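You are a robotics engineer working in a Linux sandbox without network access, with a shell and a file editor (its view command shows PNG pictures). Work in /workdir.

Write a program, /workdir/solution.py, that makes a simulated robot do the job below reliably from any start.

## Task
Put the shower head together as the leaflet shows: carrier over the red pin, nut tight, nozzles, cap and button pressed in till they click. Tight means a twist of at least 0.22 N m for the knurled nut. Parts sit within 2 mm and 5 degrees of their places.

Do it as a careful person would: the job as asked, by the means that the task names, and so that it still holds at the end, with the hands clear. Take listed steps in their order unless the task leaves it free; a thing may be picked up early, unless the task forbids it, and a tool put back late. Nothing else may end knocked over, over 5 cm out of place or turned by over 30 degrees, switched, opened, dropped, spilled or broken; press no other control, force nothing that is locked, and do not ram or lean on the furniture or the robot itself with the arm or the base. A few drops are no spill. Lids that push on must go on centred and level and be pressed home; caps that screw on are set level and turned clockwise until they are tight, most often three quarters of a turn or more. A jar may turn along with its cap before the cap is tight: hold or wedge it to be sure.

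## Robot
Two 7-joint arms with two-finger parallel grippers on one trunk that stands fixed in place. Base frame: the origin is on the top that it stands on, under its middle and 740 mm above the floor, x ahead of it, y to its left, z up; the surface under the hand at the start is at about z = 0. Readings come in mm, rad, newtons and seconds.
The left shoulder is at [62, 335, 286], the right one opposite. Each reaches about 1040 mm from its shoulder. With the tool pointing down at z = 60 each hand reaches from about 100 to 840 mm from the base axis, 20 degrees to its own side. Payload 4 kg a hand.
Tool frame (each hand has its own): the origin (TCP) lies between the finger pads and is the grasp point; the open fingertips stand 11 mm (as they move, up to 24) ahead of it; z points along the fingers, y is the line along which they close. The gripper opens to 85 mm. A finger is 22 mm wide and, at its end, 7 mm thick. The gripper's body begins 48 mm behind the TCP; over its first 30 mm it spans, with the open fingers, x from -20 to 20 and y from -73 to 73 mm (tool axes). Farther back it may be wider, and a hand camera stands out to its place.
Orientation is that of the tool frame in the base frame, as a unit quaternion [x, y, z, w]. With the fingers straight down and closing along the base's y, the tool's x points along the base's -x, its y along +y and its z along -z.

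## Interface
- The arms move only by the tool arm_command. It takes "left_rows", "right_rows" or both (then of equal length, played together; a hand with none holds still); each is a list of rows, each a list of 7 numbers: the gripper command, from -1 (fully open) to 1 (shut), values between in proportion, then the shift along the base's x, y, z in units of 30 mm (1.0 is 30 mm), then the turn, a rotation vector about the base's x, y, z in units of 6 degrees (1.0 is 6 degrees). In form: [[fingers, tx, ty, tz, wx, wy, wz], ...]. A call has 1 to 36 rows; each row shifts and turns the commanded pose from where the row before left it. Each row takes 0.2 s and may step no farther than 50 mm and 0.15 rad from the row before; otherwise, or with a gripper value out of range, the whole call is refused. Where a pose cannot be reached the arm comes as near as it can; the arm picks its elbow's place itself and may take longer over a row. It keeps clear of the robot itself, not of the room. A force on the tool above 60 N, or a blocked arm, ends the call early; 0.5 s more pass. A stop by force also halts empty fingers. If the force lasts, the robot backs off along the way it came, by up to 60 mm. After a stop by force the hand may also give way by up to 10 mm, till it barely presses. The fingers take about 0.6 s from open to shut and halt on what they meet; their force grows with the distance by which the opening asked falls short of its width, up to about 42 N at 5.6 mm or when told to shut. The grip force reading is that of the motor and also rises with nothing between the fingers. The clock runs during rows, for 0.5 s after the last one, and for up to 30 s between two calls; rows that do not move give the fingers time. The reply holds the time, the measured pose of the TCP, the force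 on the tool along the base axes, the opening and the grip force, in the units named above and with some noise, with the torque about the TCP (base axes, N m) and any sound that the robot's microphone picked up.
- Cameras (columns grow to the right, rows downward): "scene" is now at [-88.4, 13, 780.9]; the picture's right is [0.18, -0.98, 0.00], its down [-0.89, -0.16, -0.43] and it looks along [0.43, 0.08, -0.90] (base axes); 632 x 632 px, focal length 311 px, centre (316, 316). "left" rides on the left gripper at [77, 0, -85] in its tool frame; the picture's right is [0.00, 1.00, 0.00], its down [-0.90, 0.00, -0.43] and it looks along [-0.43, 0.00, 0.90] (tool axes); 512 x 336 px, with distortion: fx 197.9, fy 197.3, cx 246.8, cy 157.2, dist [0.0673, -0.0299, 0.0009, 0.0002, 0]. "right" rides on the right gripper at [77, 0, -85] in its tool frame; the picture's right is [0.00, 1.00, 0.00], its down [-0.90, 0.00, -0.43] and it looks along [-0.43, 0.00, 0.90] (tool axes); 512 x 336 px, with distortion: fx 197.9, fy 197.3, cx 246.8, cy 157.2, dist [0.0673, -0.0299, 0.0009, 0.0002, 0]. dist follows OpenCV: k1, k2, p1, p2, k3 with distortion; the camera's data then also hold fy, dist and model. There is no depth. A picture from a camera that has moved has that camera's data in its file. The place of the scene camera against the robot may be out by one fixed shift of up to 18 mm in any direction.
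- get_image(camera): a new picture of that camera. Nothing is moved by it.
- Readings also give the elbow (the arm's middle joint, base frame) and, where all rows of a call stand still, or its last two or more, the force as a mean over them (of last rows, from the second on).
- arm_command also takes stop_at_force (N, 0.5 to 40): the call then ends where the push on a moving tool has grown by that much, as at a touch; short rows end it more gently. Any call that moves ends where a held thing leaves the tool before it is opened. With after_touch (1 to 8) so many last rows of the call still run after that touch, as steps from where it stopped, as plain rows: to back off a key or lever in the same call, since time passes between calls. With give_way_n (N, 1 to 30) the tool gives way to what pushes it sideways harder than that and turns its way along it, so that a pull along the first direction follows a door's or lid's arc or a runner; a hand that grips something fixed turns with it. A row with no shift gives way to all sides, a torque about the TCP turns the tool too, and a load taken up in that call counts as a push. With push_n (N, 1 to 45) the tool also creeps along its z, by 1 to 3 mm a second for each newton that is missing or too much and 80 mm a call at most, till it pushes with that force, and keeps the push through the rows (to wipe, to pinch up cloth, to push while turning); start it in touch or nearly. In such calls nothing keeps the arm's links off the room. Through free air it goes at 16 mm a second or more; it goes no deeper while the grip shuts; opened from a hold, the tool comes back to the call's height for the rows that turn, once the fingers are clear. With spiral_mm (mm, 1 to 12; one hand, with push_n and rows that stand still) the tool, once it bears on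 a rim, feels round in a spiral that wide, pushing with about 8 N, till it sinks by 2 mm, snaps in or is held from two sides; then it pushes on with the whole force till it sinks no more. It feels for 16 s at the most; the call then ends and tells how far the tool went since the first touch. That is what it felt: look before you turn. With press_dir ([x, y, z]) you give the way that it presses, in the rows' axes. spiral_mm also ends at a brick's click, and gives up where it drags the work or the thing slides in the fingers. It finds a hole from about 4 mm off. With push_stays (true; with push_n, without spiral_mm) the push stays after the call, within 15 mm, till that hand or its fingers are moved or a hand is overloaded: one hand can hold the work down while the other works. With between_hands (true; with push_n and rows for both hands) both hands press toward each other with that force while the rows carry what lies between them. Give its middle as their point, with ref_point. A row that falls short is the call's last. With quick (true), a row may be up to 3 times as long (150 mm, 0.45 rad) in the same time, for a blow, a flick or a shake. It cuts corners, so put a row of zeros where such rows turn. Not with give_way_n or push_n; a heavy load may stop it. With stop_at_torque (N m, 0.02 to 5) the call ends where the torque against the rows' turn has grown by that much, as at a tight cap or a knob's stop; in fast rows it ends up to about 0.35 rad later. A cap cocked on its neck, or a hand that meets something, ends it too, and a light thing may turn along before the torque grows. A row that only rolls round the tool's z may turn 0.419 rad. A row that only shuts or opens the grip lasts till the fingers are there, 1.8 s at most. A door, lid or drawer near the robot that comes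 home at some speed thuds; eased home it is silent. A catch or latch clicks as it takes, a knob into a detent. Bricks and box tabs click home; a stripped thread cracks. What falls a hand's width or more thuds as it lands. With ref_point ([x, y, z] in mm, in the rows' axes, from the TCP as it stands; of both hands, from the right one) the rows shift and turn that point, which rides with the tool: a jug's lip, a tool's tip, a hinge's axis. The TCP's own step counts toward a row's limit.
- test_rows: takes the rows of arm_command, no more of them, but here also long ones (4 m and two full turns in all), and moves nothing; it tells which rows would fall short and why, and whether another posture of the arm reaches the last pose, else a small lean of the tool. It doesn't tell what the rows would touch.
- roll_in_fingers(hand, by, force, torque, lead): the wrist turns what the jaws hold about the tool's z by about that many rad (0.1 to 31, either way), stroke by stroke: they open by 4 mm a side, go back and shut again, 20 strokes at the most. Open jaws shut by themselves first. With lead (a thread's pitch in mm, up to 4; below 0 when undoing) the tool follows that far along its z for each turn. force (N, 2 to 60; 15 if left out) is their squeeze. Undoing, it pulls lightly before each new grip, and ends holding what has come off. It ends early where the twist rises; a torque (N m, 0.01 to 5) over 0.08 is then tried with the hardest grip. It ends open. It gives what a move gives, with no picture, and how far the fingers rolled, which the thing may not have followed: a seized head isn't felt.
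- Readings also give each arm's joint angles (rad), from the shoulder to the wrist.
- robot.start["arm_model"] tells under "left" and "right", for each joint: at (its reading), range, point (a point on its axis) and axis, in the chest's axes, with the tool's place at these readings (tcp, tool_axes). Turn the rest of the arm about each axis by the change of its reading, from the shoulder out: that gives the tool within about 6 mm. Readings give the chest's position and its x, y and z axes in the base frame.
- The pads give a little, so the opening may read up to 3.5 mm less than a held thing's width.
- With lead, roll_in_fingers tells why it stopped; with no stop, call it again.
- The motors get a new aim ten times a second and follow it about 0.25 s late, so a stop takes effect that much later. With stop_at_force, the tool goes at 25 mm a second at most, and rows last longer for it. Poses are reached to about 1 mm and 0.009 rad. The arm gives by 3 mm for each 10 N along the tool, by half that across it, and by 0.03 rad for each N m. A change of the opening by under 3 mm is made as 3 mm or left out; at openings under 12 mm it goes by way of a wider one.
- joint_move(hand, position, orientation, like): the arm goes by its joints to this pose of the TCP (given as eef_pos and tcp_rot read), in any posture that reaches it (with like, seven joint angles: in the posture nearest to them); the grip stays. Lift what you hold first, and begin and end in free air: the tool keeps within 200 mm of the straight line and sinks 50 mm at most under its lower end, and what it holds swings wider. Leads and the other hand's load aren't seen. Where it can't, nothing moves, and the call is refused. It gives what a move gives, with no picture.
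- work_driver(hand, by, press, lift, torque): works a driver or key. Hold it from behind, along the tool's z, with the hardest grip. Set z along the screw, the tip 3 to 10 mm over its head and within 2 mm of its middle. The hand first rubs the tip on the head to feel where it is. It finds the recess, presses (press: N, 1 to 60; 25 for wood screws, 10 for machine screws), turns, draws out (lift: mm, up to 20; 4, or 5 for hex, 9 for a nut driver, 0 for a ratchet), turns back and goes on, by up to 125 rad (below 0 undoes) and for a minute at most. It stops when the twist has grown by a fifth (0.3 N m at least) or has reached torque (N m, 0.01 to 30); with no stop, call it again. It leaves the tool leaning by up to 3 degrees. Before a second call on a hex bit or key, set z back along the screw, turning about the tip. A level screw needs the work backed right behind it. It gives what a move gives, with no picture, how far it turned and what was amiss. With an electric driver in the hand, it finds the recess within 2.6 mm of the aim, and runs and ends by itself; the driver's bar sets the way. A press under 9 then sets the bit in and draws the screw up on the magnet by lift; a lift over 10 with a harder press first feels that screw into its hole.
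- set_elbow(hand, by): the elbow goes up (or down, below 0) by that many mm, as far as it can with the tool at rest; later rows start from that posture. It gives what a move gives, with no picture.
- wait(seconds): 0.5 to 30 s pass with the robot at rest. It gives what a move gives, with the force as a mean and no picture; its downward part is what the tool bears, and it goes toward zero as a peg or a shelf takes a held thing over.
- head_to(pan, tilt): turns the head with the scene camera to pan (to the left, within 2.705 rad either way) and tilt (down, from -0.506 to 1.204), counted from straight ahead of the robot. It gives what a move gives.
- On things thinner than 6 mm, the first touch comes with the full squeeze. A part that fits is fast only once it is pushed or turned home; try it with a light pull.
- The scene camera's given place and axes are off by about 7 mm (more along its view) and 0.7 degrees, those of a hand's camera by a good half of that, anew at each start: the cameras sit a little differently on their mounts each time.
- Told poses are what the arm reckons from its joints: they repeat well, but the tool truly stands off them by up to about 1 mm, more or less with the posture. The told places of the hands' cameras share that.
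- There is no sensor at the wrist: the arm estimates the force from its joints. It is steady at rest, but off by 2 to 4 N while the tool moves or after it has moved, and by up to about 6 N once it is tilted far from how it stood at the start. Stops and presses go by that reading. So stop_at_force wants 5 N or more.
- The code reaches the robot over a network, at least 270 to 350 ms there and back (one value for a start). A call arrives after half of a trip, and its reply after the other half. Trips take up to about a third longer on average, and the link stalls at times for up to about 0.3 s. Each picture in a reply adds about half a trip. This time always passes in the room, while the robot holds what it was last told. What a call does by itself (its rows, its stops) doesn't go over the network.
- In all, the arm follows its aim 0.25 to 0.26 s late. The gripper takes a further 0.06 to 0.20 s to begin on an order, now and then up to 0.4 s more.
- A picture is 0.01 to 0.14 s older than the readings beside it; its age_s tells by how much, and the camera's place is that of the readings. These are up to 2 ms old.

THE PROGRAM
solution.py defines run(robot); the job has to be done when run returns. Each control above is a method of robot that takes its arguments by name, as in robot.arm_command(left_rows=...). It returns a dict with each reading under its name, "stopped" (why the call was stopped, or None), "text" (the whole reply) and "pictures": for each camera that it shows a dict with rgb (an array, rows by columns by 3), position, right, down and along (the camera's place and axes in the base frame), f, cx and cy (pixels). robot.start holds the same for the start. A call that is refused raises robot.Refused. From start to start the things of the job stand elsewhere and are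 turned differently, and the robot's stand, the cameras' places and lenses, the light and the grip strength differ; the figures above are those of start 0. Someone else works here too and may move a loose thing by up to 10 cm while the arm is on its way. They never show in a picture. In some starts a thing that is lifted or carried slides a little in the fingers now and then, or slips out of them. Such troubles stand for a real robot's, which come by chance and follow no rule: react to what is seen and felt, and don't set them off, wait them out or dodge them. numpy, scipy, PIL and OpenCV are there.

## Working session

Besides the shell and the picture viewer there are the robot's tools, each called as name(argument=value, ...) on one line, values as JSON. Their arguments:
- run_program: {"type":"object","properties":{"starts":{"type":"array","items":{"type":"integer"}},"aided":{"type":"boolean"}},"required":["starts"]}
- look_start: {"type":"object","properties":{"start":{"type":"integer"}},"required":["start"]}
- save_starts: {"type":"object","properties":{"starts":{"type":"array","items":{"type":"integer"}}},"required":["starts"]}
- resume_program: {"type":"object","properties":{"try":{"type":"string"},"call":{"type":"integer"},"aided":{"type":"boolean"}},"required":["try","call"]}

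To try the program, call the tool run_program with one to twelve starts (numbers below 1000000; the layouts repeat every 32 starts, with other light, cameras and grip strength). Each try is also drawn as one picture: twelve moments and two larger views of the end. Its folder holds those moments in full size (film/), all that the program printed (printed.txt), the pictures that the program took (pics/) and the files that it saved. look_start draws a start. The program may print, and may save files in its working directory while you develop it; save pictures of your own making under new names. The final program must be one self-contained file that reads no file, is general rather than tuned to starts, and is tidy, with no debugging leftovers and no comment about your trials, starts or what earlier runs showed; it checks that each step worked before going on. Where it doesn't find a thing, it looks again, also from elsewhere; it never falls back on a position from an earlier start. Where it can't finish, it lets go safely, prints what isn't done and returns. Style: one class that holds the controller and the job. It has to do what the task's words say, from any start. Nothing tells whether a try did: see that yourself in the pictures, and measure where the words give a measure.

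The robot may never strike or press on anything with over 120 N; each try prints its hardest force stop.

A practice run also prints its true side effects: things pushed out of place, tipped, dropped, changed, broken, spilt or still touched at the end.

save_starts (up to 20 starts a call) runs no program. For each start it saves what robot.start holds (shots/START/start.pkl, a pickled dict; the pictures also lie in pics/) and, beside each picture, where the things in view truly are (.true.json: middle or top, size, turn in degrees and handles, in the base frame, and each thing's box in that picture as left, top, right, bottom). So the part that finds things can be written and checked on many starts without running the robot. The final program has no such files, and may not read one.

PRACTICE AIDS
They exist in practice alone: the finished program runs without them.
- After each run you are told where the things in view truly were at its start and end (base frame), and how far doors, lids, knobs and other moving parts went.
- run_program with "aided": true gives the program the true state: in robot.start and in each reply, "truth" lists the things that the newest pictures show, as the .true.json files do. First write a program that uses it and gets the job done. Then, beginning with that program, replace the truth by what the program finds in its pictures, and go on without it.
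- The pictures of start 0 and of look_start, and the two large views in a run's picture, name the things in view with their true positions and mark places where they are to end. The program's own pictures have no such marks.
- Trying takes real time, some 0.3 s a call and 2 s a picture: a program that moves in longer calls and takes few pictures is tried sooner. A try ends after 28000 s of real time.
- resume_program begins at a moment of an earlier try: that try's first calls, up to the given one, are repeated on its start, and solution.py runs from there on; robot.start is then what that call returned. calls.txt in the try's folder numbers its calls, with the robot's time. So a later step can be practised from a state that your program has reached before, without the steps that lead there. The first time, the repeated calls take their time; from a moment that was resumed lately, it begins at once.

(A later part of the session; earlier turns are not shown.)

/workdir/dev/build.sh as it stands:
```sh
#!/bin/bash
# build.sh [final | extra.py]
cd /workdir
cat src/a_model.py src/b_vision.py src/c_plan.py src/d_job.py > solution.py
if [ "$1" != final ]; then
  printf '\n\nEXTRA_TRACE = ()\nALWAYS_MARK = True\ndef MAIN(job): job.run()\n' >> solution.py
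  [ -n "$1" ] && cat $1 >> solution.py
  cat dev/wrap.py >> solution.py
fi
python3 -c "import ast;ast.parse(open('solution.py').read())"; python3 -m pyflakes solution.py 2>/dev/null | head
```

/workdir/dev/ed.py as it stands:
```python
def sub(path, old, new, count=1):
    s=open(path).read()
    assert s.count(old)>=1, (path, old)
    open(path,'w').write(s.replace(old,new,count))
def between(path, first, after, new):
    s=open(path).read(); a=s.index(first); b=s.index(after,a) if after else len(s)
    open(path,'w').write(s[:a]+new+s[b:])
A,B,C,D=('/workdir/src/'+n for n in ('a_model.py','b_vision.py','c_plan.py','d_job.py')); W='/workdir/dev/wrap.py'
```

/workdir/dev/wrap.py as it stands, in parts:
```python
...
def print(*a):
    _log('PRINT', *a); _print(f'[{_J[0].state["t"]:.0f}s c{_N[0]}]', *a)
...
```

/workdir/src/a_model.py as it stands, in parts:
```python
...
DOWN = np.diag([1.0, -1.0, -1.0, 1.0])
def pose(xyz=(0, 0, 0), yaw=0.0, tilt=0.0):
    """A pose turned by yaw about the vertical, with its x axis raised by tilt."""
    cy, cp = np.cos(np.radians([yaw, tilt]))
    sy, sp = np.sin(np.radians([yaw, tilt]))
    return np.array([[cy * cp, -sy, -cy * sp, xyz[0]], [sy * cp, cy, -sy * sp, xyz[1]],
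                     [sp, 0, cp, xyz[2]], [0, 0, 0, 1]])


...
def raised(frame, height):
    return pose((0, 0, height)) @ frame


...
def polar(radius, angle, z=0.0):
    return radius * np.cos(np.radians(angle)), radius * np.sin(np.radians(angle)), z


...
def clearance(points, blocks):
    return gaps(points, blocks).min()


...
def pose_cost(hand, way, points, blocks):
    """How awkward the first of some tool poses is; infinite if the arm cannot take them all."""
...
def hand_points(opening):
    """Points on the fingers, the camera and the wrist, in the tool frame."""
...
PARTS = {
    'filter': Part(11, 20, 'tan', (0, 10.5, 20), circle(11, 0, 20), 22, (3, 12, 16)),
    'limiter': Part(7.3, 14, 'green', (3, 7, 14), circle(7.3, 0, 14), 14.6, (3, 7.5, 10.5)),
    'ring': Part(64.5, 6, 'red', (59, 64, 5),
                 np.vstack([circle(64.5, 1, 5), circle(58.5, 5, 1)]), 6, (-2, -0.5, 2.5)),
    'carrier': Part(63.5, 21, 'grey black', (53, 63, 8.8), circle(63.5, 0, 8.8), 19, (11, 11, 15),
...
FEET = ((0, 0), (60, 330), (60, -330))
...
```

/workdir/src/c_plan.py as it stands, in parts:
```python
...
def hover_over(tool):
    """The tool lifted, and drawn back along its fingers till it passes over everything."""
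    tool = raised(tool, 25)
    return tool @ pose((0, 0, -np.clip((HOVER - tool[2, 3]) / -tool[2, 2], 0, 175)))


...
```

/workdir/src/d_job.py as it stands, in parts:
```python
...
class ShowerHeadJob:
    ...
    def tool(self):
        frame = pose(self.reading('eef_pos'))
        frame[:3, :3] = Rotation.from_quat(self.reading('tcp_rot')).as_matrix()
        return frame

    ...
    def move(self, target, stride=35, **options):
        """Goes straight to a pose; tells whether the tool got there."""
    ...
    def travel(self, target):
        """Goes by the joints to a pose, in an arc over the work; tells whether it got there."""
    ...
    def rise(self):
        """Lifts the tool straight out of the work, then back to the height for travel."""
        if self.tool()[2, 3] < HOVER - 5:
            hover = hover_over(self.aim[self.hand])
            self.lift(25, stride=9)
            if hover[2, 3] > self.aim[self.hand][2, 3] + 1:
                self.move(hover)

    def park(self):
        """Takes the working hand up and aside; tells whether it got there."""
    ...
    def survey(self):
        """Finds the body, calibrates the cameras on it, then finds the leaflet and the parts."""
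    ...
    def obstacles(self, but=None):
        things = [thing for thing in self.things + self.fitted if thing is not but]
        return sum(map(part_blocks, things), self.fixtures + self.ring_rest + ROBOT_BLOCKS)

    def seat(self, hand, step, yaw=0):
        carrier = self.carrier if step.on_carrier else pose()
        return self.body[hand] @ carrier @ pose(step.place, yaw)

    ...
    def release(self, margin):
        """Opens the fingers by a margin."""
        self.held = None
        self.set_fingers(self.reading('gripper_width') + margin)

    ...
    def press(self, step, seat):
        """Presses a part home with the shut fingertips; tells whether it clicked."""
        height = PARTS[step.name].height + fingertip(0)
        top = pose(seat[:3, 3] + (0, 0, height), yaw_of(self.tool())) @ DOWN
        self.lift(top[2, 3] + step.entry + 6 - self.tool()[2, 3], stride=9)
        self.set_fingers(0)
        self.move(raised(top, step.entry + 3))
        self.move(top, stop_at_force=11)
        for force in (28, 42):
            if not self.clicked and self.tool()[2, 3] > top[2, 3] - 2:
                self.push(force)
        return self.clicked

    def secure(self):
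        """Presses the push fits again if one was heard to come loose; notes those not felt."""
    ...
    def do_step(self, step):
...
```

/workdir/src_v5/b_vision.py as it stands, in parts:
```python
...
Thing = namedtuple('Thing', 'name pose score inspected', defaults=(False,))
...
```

run_program(starts=[3,23])

```text
start 3: the program ran to its end; ended at 852 s after 431 calls; force stops 0; side effects: none; picture: runs/053_start3/film.png
truly, at the start (base frame, mm): water filter middle [328.0, -161.0, 10.0], turned 84.0 degrees; flow limiter middle [447.0, -321.0, 7.0], turned 1.0 degrees; sealing ring middle [465.0, 202.0, 15.0], turned -83.0 degrees; nozzle carrier middle [251.0, 252.0, 11.0], turned -154.0 degrees; spray face middle [523.0, 397.0, 14.0], turned 132.0 degrees; rain nozzle middle [155.0, -167.0, 9.0], turned 141.0 degrees; jet nozzle middle [213.0, -53.0, 9.0], turned -132.0 degrees; rain nozzle middle [397.0, -70.0, 9.0], turned 84.0 degrees; jet nozzle middle [197.0, 95.0, 9.0], turned -158.0 degrees; rain nozzle middle [421.0, -208.0, 9.0], turned -43.0 degrees; jet nozzle middle [179.0, 0.0, 9.0], turned 76.0 degrees; knurled nut middle [344.0, -72.0, 6.0], turned -176.0 degrees; trim cap middle [464.0, -89.0, 7.0], turned -100.0 degrees; mode button middle [299.0, -383.0, 8.0], turned -41.0 degrees; ring rest middle [465.0, 202.0, 6.0], turned -83.0 degrees; leaflet middle [681.0, -40.0, 133.0], turned -97.0 degrees
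truly, at the end (base frame, mm): spray face middle [314.0, 50.0, 54.0], turned 150.0 degrees; rain nozzle middle [280.0, 70.0, 58.0], turned 95.0 degrees; jet nozzle middle [349.0, 29.0, 58.0], turned -162.0 degrees; rain nozzle middle [349.0, 69.0, 58.0], turned -127.0 degrees; jet nozzle middle [280.0, 30.0, 58.0], turned 141.0 degrees; rain nozzle middle [314.0, 10.0, 58.0], turned 1.0 degrees; jet nozzle middle [315.0, 90.0, 58.0], turned 76.0 degrees; knurled nut middle [315.0, 50.0, 74.0], turned -174.0 degrees; trim cap middle [315.0, 50.0, 82.0], turned -100.0 degrees; mode button middle [433.0, 50.0, 40.0], turned 6.0 degrees
[323s c158] press rain nozzle False -0.93 [-6.2, 7.2, 41.7]
[337s c167] press rain nozzle False -1.13 [-5.7, 7.2, 40.7]
[482s c258] spray face: the fingers did not get the spray face
[668s c319] press cap True 0.87 [-0.9, 1.2, 1.0]
[729s c356] press button True -1.03 [-7.6, 6.0, 27.4]
[743s c365] press rain nozzle False -0.93 [-8.3, 8.7, 42.8]
[758s c374] press rain nozzle False -1.03 [-5.9, 8.6, 42.9]
[772s c383] press rain nozzle False -0.93 [-7.4, 8.9, 41.0]
[787s c392] press jet nozzle False -1.03 [-7.5, 8.2, 40.7]
[802s c401] press jet nozzle False -0.93 [-8.0, 7.6, 41.6]
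[816s c410] press jet nozzle False -1.13 [-8.5, 7.8, 41.3]
[830s c419] press cap False 0.47 [-7.3, 8.3, 42.1]
[844s c427] press button False -1.13 [-9.8, 6.7, 42.6]
[848s c430] The shower head is put together.
sim 852s calls 431 pics 51 cpu 26s

start 23: the program ran to its end; ended at 849 s after 429 calls; force stops 1, the hardest at 60 N; side effects: none; picture: runs/053_start23/film.png
truly, at the start (base frame, mm): water filter middle [328.0, -216.0, 10.0], turned 146.0 degrees; flow limiter middle [392.0, -71.0, 7.0], turned 137.0 degrees; sealing ring middle [412.0, 261.0, 15.0], turned -95.0 degrees; nozzle carrier middle [212.0, 291.0, 11.0], turned -61.0 degrees; spray face middle [322.0, 489.0, 14.0], turned -85.0 degrees; rain nozzle middle [239.0, -211.0, 9.0], turned 59.0 degrees; jet nozzle middle [355.0, -100.0, 9.0], turned -75.0 degrees; rain nozzle middle [161.0, -29.0, 9.0], turned -34.0 degrees; jet nozzle middle [224.0, -323.0, 9.0], turned -28.0 degrees; rain nozzle middle [148.0, -275.0, 9.0], turned 10.0 degrees; jet nozzle middle [215.0, -79.0, 9.0], turned 161.0 degrees; knurled nut middle [70.0, -150.0, 6.0], turned -99.0 degrees; trim cap middle [283.0, -89.0, 7.0], turned 136.0 degrees; mode button middle [447.0, -8.0, 8.0], turned 172.0 degrees; leaflet middle [641.0, 76.0, 133.0], turned -93.0 degrees; ring rest middle [412.0, 261.0, 6.0], turned -95.0 degrees
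truly, at the end (base frame, mm): spray face middle [265.0, 101.0, 54.0], turned 150.0 degrees; rain nozzle middle [231.0, 120.0, 58.0], turned 15.0 degrees; jet nozzle middle [265.0, 141.0, 58.0], turned -75.0 degrees; rain nozzle middle [300.0, 121.0, 58.0], turned 25.0 degrees; jet nozzle middle [300.0, 81.0, 58.0], turned -87.0 degrees; rain nozzle middle [266.0, 61.0, 58.0], turned 78.0 degrees; jet nozzle middle [231.0, 80.0, 58.0], turned 103.0 degrees; knurled nut middle [265.0, 100.0, 74.0], turned -67.0 degrees; trim cap middle [265.0, 100.0, 81.0], turned 151.0 degrees; mode button middle [383.0, 100.0, 40.0], turned -172.0 degrees
[309s c156] press rain nozzle False -0.73 [-6.9, 6.7, 40.8]
[324s c165] press rain nozzle False -0.83 [-4.8, 3.9, 41.2]
[349s c179] rain nozzle: it slipped out of the fingers
[700s c334] press cap True -0.63 [-3.5, 4.7, 29.9]
[730s c355] press button True -0.73 [-6.9, 3.4, 27.6]
[745s c364] press rain nozzle False -0.73 [-7.6, 6.6, 43.9]
[759s c373] press rain nozzle False -0.83 [-5.6, 4.0, 40.2]
[772s c381] press rain nozzle False -0.63 [-6.4, 6.5, 41.8]
[786s c390] press jet nozzle False -0.83 [-6.6, 3.8, 41.8]
[800s c399] press jet nozzle False -0.83 [-4.6, 6.4, 43.3]
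[814s c408] press jet nozzle False -0.63 [-6.5, 5.3, 42.8]
[828s c417] press cap False -0.73 [-7.5, 5.0, 43.1]
[842s c425] press button False -1.03 [-8.7, 3.5, 41.8]
[846s c428] The shower head is put together.
sim 849s calls 429 pics 54 cpu 32s
```

```bash
cd /workdir && grep -n "STOP" runs/053_start23/log.txt | cut -c1-260; n=$(grep -n "STOP.*60\|STOP.*force on\|STOP.*above" runs/053_start23/log.txt | head -1 | cut -d: -f1); echo $n; grep -n "pop" runs/053_start23/log.txt | cut -c1-250; echo; grep -n -B14 -A6 "did not get the spray" runs/053_start3/log.txt | cut -c1-220
```

```text
224:  c143 286s l arm_c {'stop_at_force': 11} [ 230.7  120.9   82.5 -119.6    0.2] F [-1  0  2] w 22.0  STOP stopped in row 1 (left hand): the force on the tool changed by as much as was as  err [-0.   0.5  1.8]
270:  c179 349s l joint  [ 187.9 -168.2  134.7   13.3    8.2] F [ 0 -1  0] w 0.0 q [ 1.2  0.7  0.   1.5 -0.2  1.  -1.4] STOP stopped (left hand): the held thing left the tool; the commanded pose is now the ['heard: thud', 'stopped (left hand): the held thing l
314:  c209 413s l arm_c {'stop_at_force': 11} [265.6  60.2  82.8   0.3   0.2] F [-1  1  2] w 21.5  STOP stopped in row 1 (left hand): the force on the tool changed by as much as was as  err [ 0.5 -0.   1.7]
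342:  c229 443s l arm_c {'stop_at_force': 11} [264.4 140.2  82.8   0.3   0.3] F [0 1 0] w 17.5  STOP stopped in row 1 (left hand): the force on the tool changed by as much as was as  err [-0.4 -0.   1.7]
398:  c269 508s l arm_c {'stop_at_force': 11} [ 300.3   79.9   82.4 -119.7    0.1] F [-1  0  0] w 17.5  STOP stopped in row 1 (left hand): the force on the tool changed by as much as was as  err [ 0.4 -0.4  1.6]
471:  c312 664s l roll_ {'by': 30, 'force': 30, 'lead': 1.25, 'torque': 0.35} [ 265.3  100.5   95.2 -173.1    0.4] F [0 0 0] w 53.2 q [ 0.2  0.5 -0.9  2.2  0.7  0.7  1.4] STOP the twist at the wrist rose to the torque asked for ['fingers rolled: 2.077', 'strok
554:  c374 760s l arm_c  [231.  119.7  90.  -51.    0.1] F [0 0 1] w 0.0  STOP stopped in row 2 (left hand): the force on the tool passed its limit at 60 N (th  err [  0.2  -0.3 -24.6]
224

370-  c250 467s l arm_c  [ 348.9   29.7  134.5 -120.7    0.2] F [-2  2 -2] w 24.4    err [-0.1  0.2 -0.5]
371-do_step spray face
372-pick spray face
373-  c251 469s l arm_c  [ 349.1   29.5  134.2 -120.7    0.5] F [ 0  1 -2] w 48.3   
374-  c252 474s l joint  [470.6 387.3 135.1  15.2   0.2] F [ 0  2 -2] w 48.3 q [-0.1  0.5 -0.   1.9  0.   0.8 -0.1]  
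375-  c253 look left #39
376-    seen spra(521,397) known 4
377-    fit [1.33 0.45 0.   0.   0.   0.  ] q1.00
378-    fit [-0.07  0.    0.    0.    0.   -0.4 ] q1.00
379-  c254 476s l arm_c  [522.3 397.6 135.   11.8   0.3] F [-1  0 -3] w 48.3    err [-0.5  0.1  0. ]
380-  c255 477s l arm_c  [522.9 397.4  65.8  11.9   0.2] F [-1  0  0] w 48.3    err [ 0.1 -0.1 -0.6]
381-  c256 479s l arm_c {'stop_at_force': 14} [522.9 397.5  43.8  11.9   0.2] F [-1  0  0] w 48.3    err [ 0.1 -0.  -0.6]
382-  c257 481s l arm_c  [523.  397.5  44.3  11.3   0.1] F [-1  0 -1] w 0.0   
383-  c258 482s l arm_c  [523.  397.5  44.2  11.5   0.1] F [-1  0 -1] w 48.8   
384:PRINT spray face: the fingers did not get the spray face
385-recover
386-  c259 484s l arm_c  [522.6 397.3  69.1  11.5   0.1] F [-1  1 -2] w 48.8    err [-0.2 -0.2 -0.3]
387-  c260 485s l arm_c  [522.8 397.1 134.7  11.5   0.1] F [-2  2 -2] w 48.8    err [-0.  -0.4 -0.3]
388-pick spray face
389-  c261 488s l joint  [465.9 416.7 134.9 -18.3   0.3] F [-2  2 -1] w 48.8 q [-0.2  0.5  0.   1.9  0.   0.8  0.5]  
390-  c262 look left #40
```

```bash
cd /workdir && sed -n 540,566p runs/053_start23/log.txt | cut -c1-260; echo; sed -n 390,402p runs/053_start3/log.txt | cut -c1-220; grep -c "" runs/053_start23/log.txt
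```

```text
  c363 743s l arm_c {'push_n': 28} [301.2 119.   90.  -41.1   0.1] F [-5  4 28] w 0.0   
  c364 745s l arm_c {'push_n': 42} [301.1 119.   89.7 -41.1   0.1] F [-8  7 44] w 0.0   
PRINT press rain nozzle False -0.73 [-7.6, 6.6, 43.9]
  c365 746s l arm_c  [301.2 119.3  98.1 -41.1   0.2] F [-1  0 -2] w 0.0    err [  0.1   0.3 -16.6]
  c366 748s l arm_c  [300.6 119.2 114.7 -41.1   0.2] F [ 0 -1 -1] w 0.0    err [-0.5  0.2  0. ]
  c367 749s l arm_c  [300.6 119.3 134.9 -41.1   0.2] F [-1  0 -1] w 0.0    err [-0.5  0.3 -0.1]
  c368 750s l joint  [230.1 120.2 145.  -51.1   0.3] F [ 0  0 -1] w 0.0 q [ 0.9  0.2 -0.   2.3  0.   0.7 -0. ]  
press rain nozzle
  c369 752s l arm_c  [230.3 120.3 102.1 -51.1   0.1] F [-1 -2  1] w 0.0    err [-0.2  0.3 -0.1]
  c370 753s l arm_c  [230.5 119.8  98.9 -51.1   0.3] F [0 0 1] w 0.0    err [ 0.  -0.2 -0.3]
  c371 754s l arm_c {'stop_at_force': 11} [230.8 119.9  90.  -51.1   0.1] F [-2 -1  1] w 0.0    err [ 0.3 -0.1 -0.4]
  c372 757s l arm_c {'push_n': 28} [230.8 120.   89.8 -51.    0.3] F [-4  2 27] w 0.0   
  c373 759s l arm_c {'push_n': 42} [230.8 120.   89.6 -51.    0.3] F [-6  4 40] w 0.0   
PRINT press rain nozzle False -0.83 [-5.6, 4.0, 40.2]
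  c374 760s l arm_c  [231.  119.7  90.  -51.    0.1] F [0 0 1] w 0.0  STOP stopped in row 2 (left hand): the force on the tool passed its limit at 60 N (th  err [  0.2  -0.3 -24.6]
  c375 762s l arm_c  [230.6 119.7 135.5 -50.9   0.3] F [-1 -1 -2] w 0.0    err [-0.1 -0.4  0.5]
  c376 763s l joint  [265.2  60.5 144.3 -52.6   0.1] F [-1  1 -1] w 0.0 q [ 0.9  0.3 -0.1  2.1  0.   0.7 -0. ]  
press rain nozzle
  c377 765s l arm_c  [265.3  60.6 103.2 -52.6   0.2] F [-1 -2  0] w 0.0    err [-0.2  0.4  0.3]
  c378 766s l arm_c  [265.3  60.6  98.9 -52.5   0.2] F [-1  0  0] w 0.0    err [-0.2  0.4 -0.3]
  c379 767s l arm_c {'stop_at_force': 11} [265.4  60.3  90.4 -52.5   0.2] F [-1 -1 -1] w 0.0    err [-0.1  0.1 -0. ]
  c380 770s l arm_c {'push_n': 28} [265.8  60.   89.8 -52.6   0.4] F [-5  4 30] w 0.0   
  c381 772s l arm_c {'push_n': 42} [265.8  60.   89.8 -52.6   0.4] F [-6  6 42] w 0.0   
PRINT press rain nozzle False -0.63 [-6.4, 6.5, 41.8]
  c382 774s l arm_c  [265.6  60.4  97.1 -52.5   0.1] F [ 0  0 -1] w 0.0    err [ -0.2   0.4 -17.7]
  c383 775s l arm_c  [265.8  59.8 115.3 -52.5   0.1] F [-1 -1 -1] w 0.0    err [ 0.  -0.2  0.5]
  c384 776s l arm_c  [265.9  59.6 135.7 -52.5   0.3] F [-1  0 -1] w 0.0    err [ 0.2 -0.5  0.7]

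  c262 look left #40
    seen spra(574,434) known 4
    fit [-0.1  -0.08  0.    0.    0.    0.  ] q1.00
    fit [-0.02 -0.15  0.    0.    0.   -0.39] q0.96
  c263 490s l joint  [516.9 452.5 134.8 -18.2   0.1] F [0 0 0] w 48.8 q [-0.3  0.6  0.   1.7 -0.   0.9  0.6]  
  c264 look left #41
    seen spra(573,434) known 4
    fit [ 0.89 -0.27  0.    0.    0.    0.  ] q1.00
    fit [ 0.   -0.06  0.    0.    0.   -0.4 ] q1.00
  c265 492s l arm_c  [574.8 433.5 135.2 -18.2   0.1] F [-1  2 -2] w 48.8    err [ 0.7 -0.1  0.2]
  c266 494s l arm_c  [574.4 433.7  66.2 -18.2   0.2] F [ 0  0 -1] w 48.8    err [ 0.3  0.1 -0.2]
  c267 496s l arm_c {'stop_at_force': 14} [574.  433.9  44.  -18.2   0.2] F [ 0 -1 -1] w 48.8    err [-0.1  0.3 -0.4]
  c268 497s l arm_c  [574.1 433.9  44.3 -18.2   0.2] F [ 0 -1 -2] w 36.1   
623
```

```bash
cd /workdir && for f in runs/0{3,4,5}*/log.txt; do grep -H "push_n': 42" $f | grep -i "snap\|click" | cut -c1-200; done | head; echo ---; cat runs/0{4,5}*/log.txt | grep -c "push_n': 28"; cat runs/04*/log.txt | grep -c "push_n': 42"; cat runs/0{4,5}*/log.txt | grep "push_n': 25" | wc -l; cat runs/04*/log.txt | grep -A1 "push_n': 28" | grep -v "push_n\|^--" | sed 's/.*err//' | awk '{print $NF}' | tr -d ']' | sort -n | uniq -c | head -40; cat runs/0{3,4}*/log.txt | grep -B1 "passed its limit" | cut -c1-200 | head -20;  cat runs/04*/log.txt | grep -A2 "push_n': 25" | cut -c1-200| head -24
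```

```text
---
69
0
172
      1 -21.7
      1 -20.5
      1 -20.4
      1 -19.9
      1 -19.8
      2 -18.9
      1 -18.8
      2 -18.7
      1 -18.3
      1 -17.9
      1 -17.8
      1 -17.2
      1 -16.1
      1 -15.6
      1 -14.6
      1 -14.5
      3 -14.1
      1 -13.6
      1 -13.4
      1 -13.2
      1 -13.1
      2 -12.8
      2 -12.7
      2 -12.5
      1 -12.4
      1 -11.9
      2 -11.7
      1 -11.6
      1 -11.4
      1 -11.3
      1 -11.1
      1 -9.2
      2 
  c193 411s r arm_c {'push_n': 25} [298.9 121.5  81.7 120.4   0.3] F [-5 -6 24] w 21.8   ['heard: snap']
  c194 412s r arm_c  [298.9 121.4  81.7 120.3   0.6] F [-4 -5 22] w 21.8    err [ 0.  -0.1 -0.5]
  c195 414s r arm_c  [298.7 121.   81.5 120.3   0.5] F [-3  1  0] w 28.5   
--
  c225 483s r arm_c {'push_n': 25} [229.2 120.3  82.1  60.5   0.2] F [-4 -6 25] w 21.8   ['heard: snap']
  c226 484s r arm_c  [229.2 120.3  82.   60.4   0.4] F [-4 -6 25] w 21.8    err [ 0.   0.  -0.6]
  c227 486s r arm_c  [229.3 120.   81.9  60.4   0.4] F [-2  1  2] w 28.5   
--
  c271 575s r arm_c {'push_n': 25} [264.1 142.   82.7   0.5   1.5] F [-6 -8 26] w 17.6   ['heard: snap']
  c272 576s r arm_c  [264.1 141.9  82.7   0.5   1.5] F [-6 -7 24] w 17.6    err [ 0.  -0.1 -0.5]
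  c273 578s r arm_c  [264.1 141.9  82.7   0.2   1.4] F [-2  0  1] w 24.6   
--
  c292 618s r arm_c {'push_n': 25} [232.3  79.   81.5 120.9   1. ] F [-5 -5 23] w 17.9   ['heard: snap']
  c293 619s r arm_c  [232.2  79.   81.5 120.9   1. ] F [-5 -5 24] w 17.9    err [-0.1  0.  -0.5]
  c294 621s r arm_c  [232.2  78.9  81.5 120.9   0.9] F [-2  1  2] w 24.6   
--
  c313 665s r arm_c {'push_n': 25} [301.   81.1  81.8  61.4   0.8] F [-7 -6 24] w 17.6   ['heard: snap']
  c314 666s r arm_c  [301.   81.1  81.8  61.3   0.8] F [-7 -6 24] w 17.6    err [ 0.   0.  -0.5]
  c315 667s r arm_c  [301.1  81.   81.8  61.3   0.8] F [-3  1  2] w 24.6   
--
  c140 285s l arm_c {'push_n': 25} [621.2  -0.1  81.6  29.9   0.3] F [-7  4 25] w 21.9   ['heard: snap']
  c141 286s l arm_c  [621.2  -0.1  81.6  29.8   0.3] F [-6  4 25] w 21.9    err [ 0.   0.  -0.5]
  c142 288s l arm_c  [621.    0.   81.4  29.9   0.5] F [ 1 -1  1] w 28.4   
--
```

```bash
cd /workdir && python3 - <<'EOF'
exec(open('dev/ed.py').read())
sub(D, "for force in (28, 42):", "for force in (28, 35):")
EOF
cat > dev/x_nearfoot.py <<'EOF'
def MAIN(job):
    rng = np.random.default_rng(int(abs(job.state['left_eef_pos'][0]) * 10) + 5)
    insert = job.insert; done = set(); do = job.do_step; press = job.press
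    def stepping(step):
        do(step)
        if len(job.remaining) == 1: job.popped = 1
    job.do_step = stepping
    def dropping(step):
        k = len(job.remaining)
        if k in done or k not in (14, 10, 6, 3, 1):
            return insert(step)
        done.add(k); part = PARTS[step.name]; where = (job.tool() @ job.hold)[:3, 3]
        for _ in range(3000):
            foot = FEET[rng.integers(3)]; a = rng.uniform(-80, 80); r = rng.uniform(52, 66) + part.radius
            spot = np.add((*foot, 0), polar(r, a)); tilt = rng.choice([22, 30, 38])
            T = pose(spot + (0, 0, 7), a + 180 + rng.uniform(-30, 30), tilt) @ inv(pose(job.hold[:3, 3]) @ DOWN)
            if clearance(spot[None], job.obstacles()) > 3 and pose_cost(job.hand, [T, hover_over(T)], hand_points(part.width + 7), job.obstacles()) < 90 and job.travel(hover_over(T)): break
        else: return insert(step)
        job.move(raised(T, 20)); job.move(T, stop_at_force=10); name = job.held; job.release(6); job.rise()
        job.upset[name] = spot + polar(40, a)
        raise RuntimeError(f'DROP {foot} r {r:.0f} a {a:.0f}')
    job.insert = dropping
    job.survey()
    while job.remaining:
        try: job.do_step(job.remaining[0])
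        except RuntimeError as e:
            print('GAVE UP', e)
            if job.remaining[0].name in ('carrier', 'spray face'): break
            job.fitted.append(Thing(job.remaining[0].name, job.seat(job.hand, job.remaining[0]), 0))
        job.remaining.pop(0)
    job.secure(); print(job.doubtful)
    job.park()
EOF
dev/build.sh dev/x_nearfoot.py
```

```text
(no output)
```

run_program(starts=[26,23,5,12])

```text
start 26: the program ran to its end; ended at 2209 s after 965 calls; force stops 0; side effects: none; picture: runs/054_start26/film.png
truly, at the start (base frame, mm): water filter middle [178.0, -298.0, 10.0], turned -111.0 degrees; flow limiter middle [293.0, -322.0, 7.0], turned -175.0 degrees; sealing ring middle [398.0, 289.0, 15.0], turned -91.0 degrees; nozzle carrier middle [217.0, 270.0, 11.0], turned -51.0 degrees; spray face middle [431.0, 459.0, 14.0], turned -171.0 degrees; rain nozzle middle [276.0, -27.0, 9.0], turned -38.0 degrees; jet nozzle middle [314.0, -112.0, 9.0], turned -44.0 degrees; jet nozzle middle [382.0, -12.0, 9.0], turned 144.0 degrees; rain nozzle middle [380.0, -138.0, 9.0], turned -92.0 degrees; jet nozzle middle [153.0, -31.0, 9.0], turned 4.0 degrees; knurled nut middle [132.0, -217.0, 6.0], turned 32.0 degrees; trim cap middle [377.0, -93.0, 7.0], turned -179.0 degrees; mode button middle [244.0, -183.0, 8.0], turned 116.0 degrees; leaflet middle [575.0, -4.0, 133.0], turned -90.0 degrees; ring rest middle [398.0, 289.0, 6.0], turned -91.0 degrees
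truly, at the end (base frame, mm): spray face middle [265.0, 101.0, 54.0], turned 150.0 degrees; rain nozzle middle [231.0, 121.0, 58.0], turned -74.0 degrees; jet nozzle middle [300.0, 80.0, 58.0], turned -17.0 degrees; rain nozzle middle [300.0, 120.0, 58.0], turned 85.0 degrees; jet nozzle middle [231.0, 81.0, 58.0], turned 17.0 degrees; rain nozzle middle [265.0, 61.0, 58.0], turned -168.0 degrees; jet nozzle middle [266.0, 141.0, 58.0], turned -71.0 degrees; knurled nut middle [265.0, 100.0, 74.0], turned 9.0 degrees; trim cap middle [265.0, 100.0, 82.0], turned -164.0 degrees; mode button middle [383.0, 100.0, 40.0], turned -177.0 degrees
[156s c64] filter: DROP (60, -330) r 74 a 26
[418s c203] rain nozzle: DROP (60, 330) r 77 a -47
[829s c400] jet nozzle: DROP (0, 0) r 73 a 36
[1108s c544] nut: DROP (60, -330) r 81 a 74
[1225s c593] nut: the nut has moved
[1230s c597] nut: the nut is not where it was seen
[1595s c727] button: DROP (60, -330) r 74 a 38
[1757s c765] button: the hand did not get to the button
[1856s c786] button: it slipped out of the fingers
[2206s c964] set()
sim 2208s calls 965 pics 184 cpu 221s

start 23: the program ran to its end; ended at 2522 s after 1154 calls; force stops 0; side effects: none; picture: runs/054_start23/film.png
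truly, at the start (base frame, mm): water filter middle [328.0, -216.0, 10.0], turned 146.0 degrees; flow limiter middle [392.0, -71.0, 7.0], turned 137.0 degrees; sealing ring middle [412.0, 261.0, 15.0], turned -95.0 degrees; nozzle carrier middle [212.0, 291.0, 11.0], turned -61.0 degrees; spray face middle [322.0, 489.0, 14.0], turned -85.0 degrees; rain nozzle middle [239.0, -211.0, 9.0], turned 59.0 degrees; jet nozzle middle [355.0, -100.0, 9.0], turned -75.0 degrees; rain nozzle middle [161.0, -29.0, 9.0], turned -34.0 degrees; jet nozzle middle [224.0, -323.0, 9.0], turned -28.0 degrees; rain nozzle middle [148.0, -275.0, 9.0], turned 10.0 degrees; jet nozzle middle [215.0, -79.0, 9.0], turned 161.0 degrees; knurled nut middle [70.0, -150.0, 6.0], turned -99.0 degrees; trim cap middle [283.0, -89.0, 7.0], turned 136.0 degrees; mode button middle [447.0, -8.0, 8.0], turned 172.0 degrees; leaflet middle [641.0, 76.0, 133.0], turned -93.0 degrees; ring rest middle [412.0, 261.0, 6.0], turned -95.0 degrees
truly, at the end (base frame, mm): spray face middle [265.0, 100.0, 54.0], turned 150.0 degrees; rain nozzle middle [265.0, 60.0, 58.0], turned 134.0 degrees; jet nozzle middle [231.0, 80.0, 58.0], turned -20.0 degrees; rain nozzle middle [300.0, 120.0, 58.0], turned -30.0 degrees; jet nozzle middle [300.0, 80.0, 58.0], turned -179.0 degrees; rain nozzle middle [231.0, 120.0, 58.0], turned -22.0 degrees; jet nozzle middle [265.0, 140.0, 58.0], turned 163.0 degrees; knurled nut middle [265.0, 100.0, 74.0], turned 37.0 degrees; trim cap middle [265.0, 100.0, 81.0], turned 151.0 degrees; mode button middle [383.0, 100.0, 40.0], turned 96.0 degrees
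[133s c47] filter: DROP (0, 0) r 74 a -36
[204s c74] filter: it slipped out of the fingers
[363s c160] carrier: it slipped out of the fingers
[438s c204] carrier: it slipped out of the fingers
[515s c249] rain nozzle: DROP (60, 330) r 71 a -29
[951s c464] jet nozzle: it slipped out of the fingers
[1106s c537] jet nozzle: the fingers met something beside the jet nozzle
[1251s c606] jet nozzle: the fingers met something beside the jet nozzle
[1930s c912] nut: DROP (60, -330) r 79 a 74
[2222s c1006] button: DROP (60, -330) r 76 a 12
[2519s c1153] set()
sim 2522s calls 1154 pics 252 cpu 246s

start 5: the program ran to its end; ended at 1883 s after 839 calls; force stops 0; side effects: none; picture: runs/054_start5/film.png
truly, at the start (base frame, mm): water filter middle [433.0, 70.0, 10.0], turned 160.0 degrees; flow limiter middle [546.0, -76.0, 7.0], turned -93.0 degrees; sealing ring middle [763.0, -105.0, 15.0], turned 180.0 degrees; nozzle carrier middle [773.0, 70.0, 11.0], turned -147.0 degrees; spray face middle [986.0, -47.0, 14.0], turned 117.0 degrees; rain nozzle middle [218.0, 78.0, 9.0], turned 111.0 degrees; jet nozzle middle [420.0, 178.0, 9.0], turned 69.0 degrees; rain nozzle middle [334.0, 132.0, 9.0], turned 100.0 degrees; jet nozzle middle [645.0, 184.0, 9.0], turned 90.0 degrees; rain nozzle middle [304.0, -54.0, 9.0], turned -119.0 degrees; jet nozzle middle [451.0, 10.0, 9.0], turned -134.0 degrees; knurled nut middle [455.0, -111.0, 6.0], turned 152.0 degrees; trim cap middle [301.0, -178.0, 7.0], turned -49.0 degrees; mode button middle [350.0, -73.0, 8.0], turned -40.0 degrees; leaflet middle [615.0, -306.0, 133.0], turned -176.0 degrees
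truly, at the end (base frame, mm): spray face middle [600.0, 34.0, 54.0], turned 180.0 degrees; rain nozzle middle [561.0, 35.0, 58.0], turned 80.0 degrees; jet nozzle middle [581.0, 0.0, 58.0], turned 69.0 degrees; rain nozzle middle [621.0, 70.0, 58.0], turned 99.0 degrees; jet nozzle middle [581.0, 70.0, 58.0], turned 151.0 degrees; rain nozzle middle [621.0, 0.0, 58.0], turned -122.0 degrees; jet nozzle middle [641.0, 35.0, 58.0], turned -133.0 degrees; knurled nut middle [600.0, 35.0, 74.0], turned -161.0 degrees; trim cap middle [600.0, 35.0, 81.0], turned -19.0 degrees; mode button middle [600.0, -83.0, 40.0], turned 69.0 degrees
[130s c47] filter: DROP (60, -330) r 72 a 72
[249s c81] filter: the hand did not get to the filter
[338s c104] filter: the hand did not get to the filter
[432s c146] filter: the filter has moved
[617s c259] rain nozzle: DROP (60, -330) r 75 a 10
[964s c429] jet nozzle: DROP (60, -330) r 75 a 60
[1300s c597] nut: DROP (60, 330) r 82 a -79
[1610s c696] button: DROP (60, 330) r 74 a -24
[1880s c838] set()
sim 1883s calls 839 pics 154 cpu 183s

start 12: the program ran to its end; ended at 2183 s after 1009 calls; force stops 0; side effects: none; picture: runs/054_start12/film.png
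truly, at the start (base frame, mm): water filter middle [598.0, 105.0, 10.0], turned 145.0 degrees; flow limiter middle [591.0, 160.0, 7.0], turned 147.0 degrees; sealing ring middle [334.0, 78.0, 15.0], turned -4.0 degrees; nozzle carrier middle [445.0, -216.0, 11.0], turned 114.0 degrees; spray face middle [193.0, -142.0, 14.0], turned 159.0 degrees; rain nozzle middle [664.0, -51.0, 9.0], turned 91.0 degrees; jet nozzle middle [443.0, 79.0, 9.0], turned -65.0 degrees; rain nozzle middle [640.0, 61.0, 9.0], turned -73.0 degrees; jet nozzle middle [819.0, 84.0, 9.0], turned -130.0 degrees; rain nozzle middle [711.0, 40.0, 9.0], turned 24.0 degrees; jet nozzle middle [797.0, 39.0, 9.0], turned 51.0 degrees; knurled nut middle [630.0, -139.0, 6.0], turned -121.0 degrees; trim cap middle [896.0, 85.0, 7.0], turned -6.0 degrees; mode button middle [676.0, 135.0, 8.0], turned 83.0 degrees; leaflet middle [529.0, 305.0, 133.0], turned -4.0 degrees; ring rest middle [334.0, 78.0, 6.0], turned -4.0 degrees
truly, at the end (base frame, mm): spray face middle [500.0, -36.0, 54.0], turned 120.0 degrees; rain nozzle middle [541.0, -36.0, 58.0], turned -121.0 degrees; rain nozzle middle [481.0, -1.0, 58.0], turned -73.0 degrees; rain nozzle middle [480.0, -70.0, 58.0], turned 51.0 degrees; jet nozzle middle [521.0, -1.0, 58.0], turned 42.0 degrees; knurled nut middle [500.0, -35.0, 74.0], turned -57.0 degrees; trim cap middle [500.0, -36.0, 82.0], turned -32.0 degrees; mode button middle [500.0, 83.0, 40.0], turned 19.0 degrees
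[133s c48] filter: DROP (60, -330) r 73 a 74
[418s c180] ring: the ring met something over its place
[542s c256] rain nozzle: DROP (60, 330) r 73 a -59
[772s c374] rain nozzle: the rain nozzle is not where it was seen
[1104s c530] jet nozzle: DROP (60, -330) r 74 a 24
[1479s c712] nut: DROP (60, 330) r 75 a -47
[1809s c828] button: DROP (0, 0) r 75 a -18
[2180s c1008] set()
sim 2183s calls 1009 pics 189 cpu 200s
```

```bash
cd /workdir && grep -n -B22 -A8 "ring met something" runs/054_start12/log.txt | cut -c1-330; ls runs/054_start12/film | tail -4
```

```text
232-  c168 400s l joint  [274.8 139.  134.9  -0.2   0.2] F [0 1 0] w 17.9 q [ 0.7  0.2 -0.   2.3 -0.   0.7 -0.7]  
233-  c169 look left #40
234-    seen ring(335,77) known 12
235-    fit [-0.55  0.21  0.    0.    0.    0.  ] q0.96
236-  c170 403s l arm_c  [333.7 138.9 135.   -0.3   0.5] F [0 0 0] w 17.9    err [-0.3  0.3  0. ]
237-  c171 404s l arm_c  [333.5 138.8  57.7  -0.2   0.3] F [-1  0  0] w 17.9    err [-0.5  0.2 -0.4]
238-  c172 406s l arm_c {'stop_at_force': 14} [333.4 138.8  35.7  -0.2   0.3] F [0 1 1] w 17.9    err [-0.6  0.2 -0.4]
239-  c173 407s l arm_c  [333.5 138.7  35.9  -0.2   0.2] F [0 1 1] w 6.5   
240-  c174 409s l arm_c  [334.2 138.7  61.4  -0.2   0.1] F [ 0  0 -1] w 6.5    err [0.2 0.1 0.3]
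241-  c175 410s l arm_c  [333.2 139.2 135.3  -0.3   0.3] F [ 0  1 -1] w 6.5    err [-0.8  0.6  0.3]
242-insert ring
243-  c176 413s l joint  [530.2  17.6 134.5 -29.9   0.2] F [ 0  1 -1] w 6.5 q [ 0.6  0.8 -0.   1.3  0.   1.1 -0.1]  
244-measure_hold
245-  c177 look left #41
246-    fit [ 0.13 -0.45 -6.73  3.43  2.16 -0.45] q0.51
247-    fit [ 0.41 -0.2  -6.9   2.82 -2.61 -0.48] q0.87
248-    fit [ 0.4  -0.19 -6.95  2.84 -4.11 -0.49] q0.87
249-    fit [ 0.4  -0.19 -6.95  4.34 -2.61 -0.48] q0.87
250-    fit [ 0.4  -0.19 -6.93  4.33 -1.12 -0.49] q0.87
251-  c178 415s l arm_c  [530.7  17.4 134.9 -30.4   0.2] F [0 1 0] w 6.5    err [ 0.1  0.5 -0.1]
252-  c179 417s l arm_c  [529.8  17.   72.4 -30.4   0.4] F [0 1 0] w 6.5    err [-0.5 -0.3  0.4]
253-  c180 418s l arm_c  [530.5  16.8  70.3 -30.4   0.2] F [-3  2  7] w 6.5    err [ 0.2 -0.5  4.3]
254:PRINT ring: the ring met something over its place
255-recover
256-  c181 419s l arm_c  [530.5  17.7  90.6 -30.4   0.4] F [-1  1 -2] w 6.5    err [ 0.   0.9 -4.7]
257-  c182 420s l arm_c  [530.6  16.5  95.4 -30.4   0.4] F [ 0  0 -1] w 6.5    err [ 0.1 -0.3  0.1]
258-  c183 422s l arm_c  [530.8  16.4 134.5 -30.4   0.5] F [0 1 0] w 6.5    err [ 0.1 -0.4 -0.5]
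259-put_down
260-  c184 look scene #42
261-  c185 426s l joint  [239.7  70.9 134.7 -40.6   0.3] F [1 1 0] w 6.5 q [ 0.9  0.3 -0.   2.2  0.   0.7 -0.3]  
262-  c186 427s l arm_c  [239.7  71.3  49.3 -40.5   0.3] F [ 0  1 -1] w 6.5    err [ 0.2 -0.2 -0.5]
08_1293s.png
09_1537s.png
10_1971s.png
11_2183s.png
```

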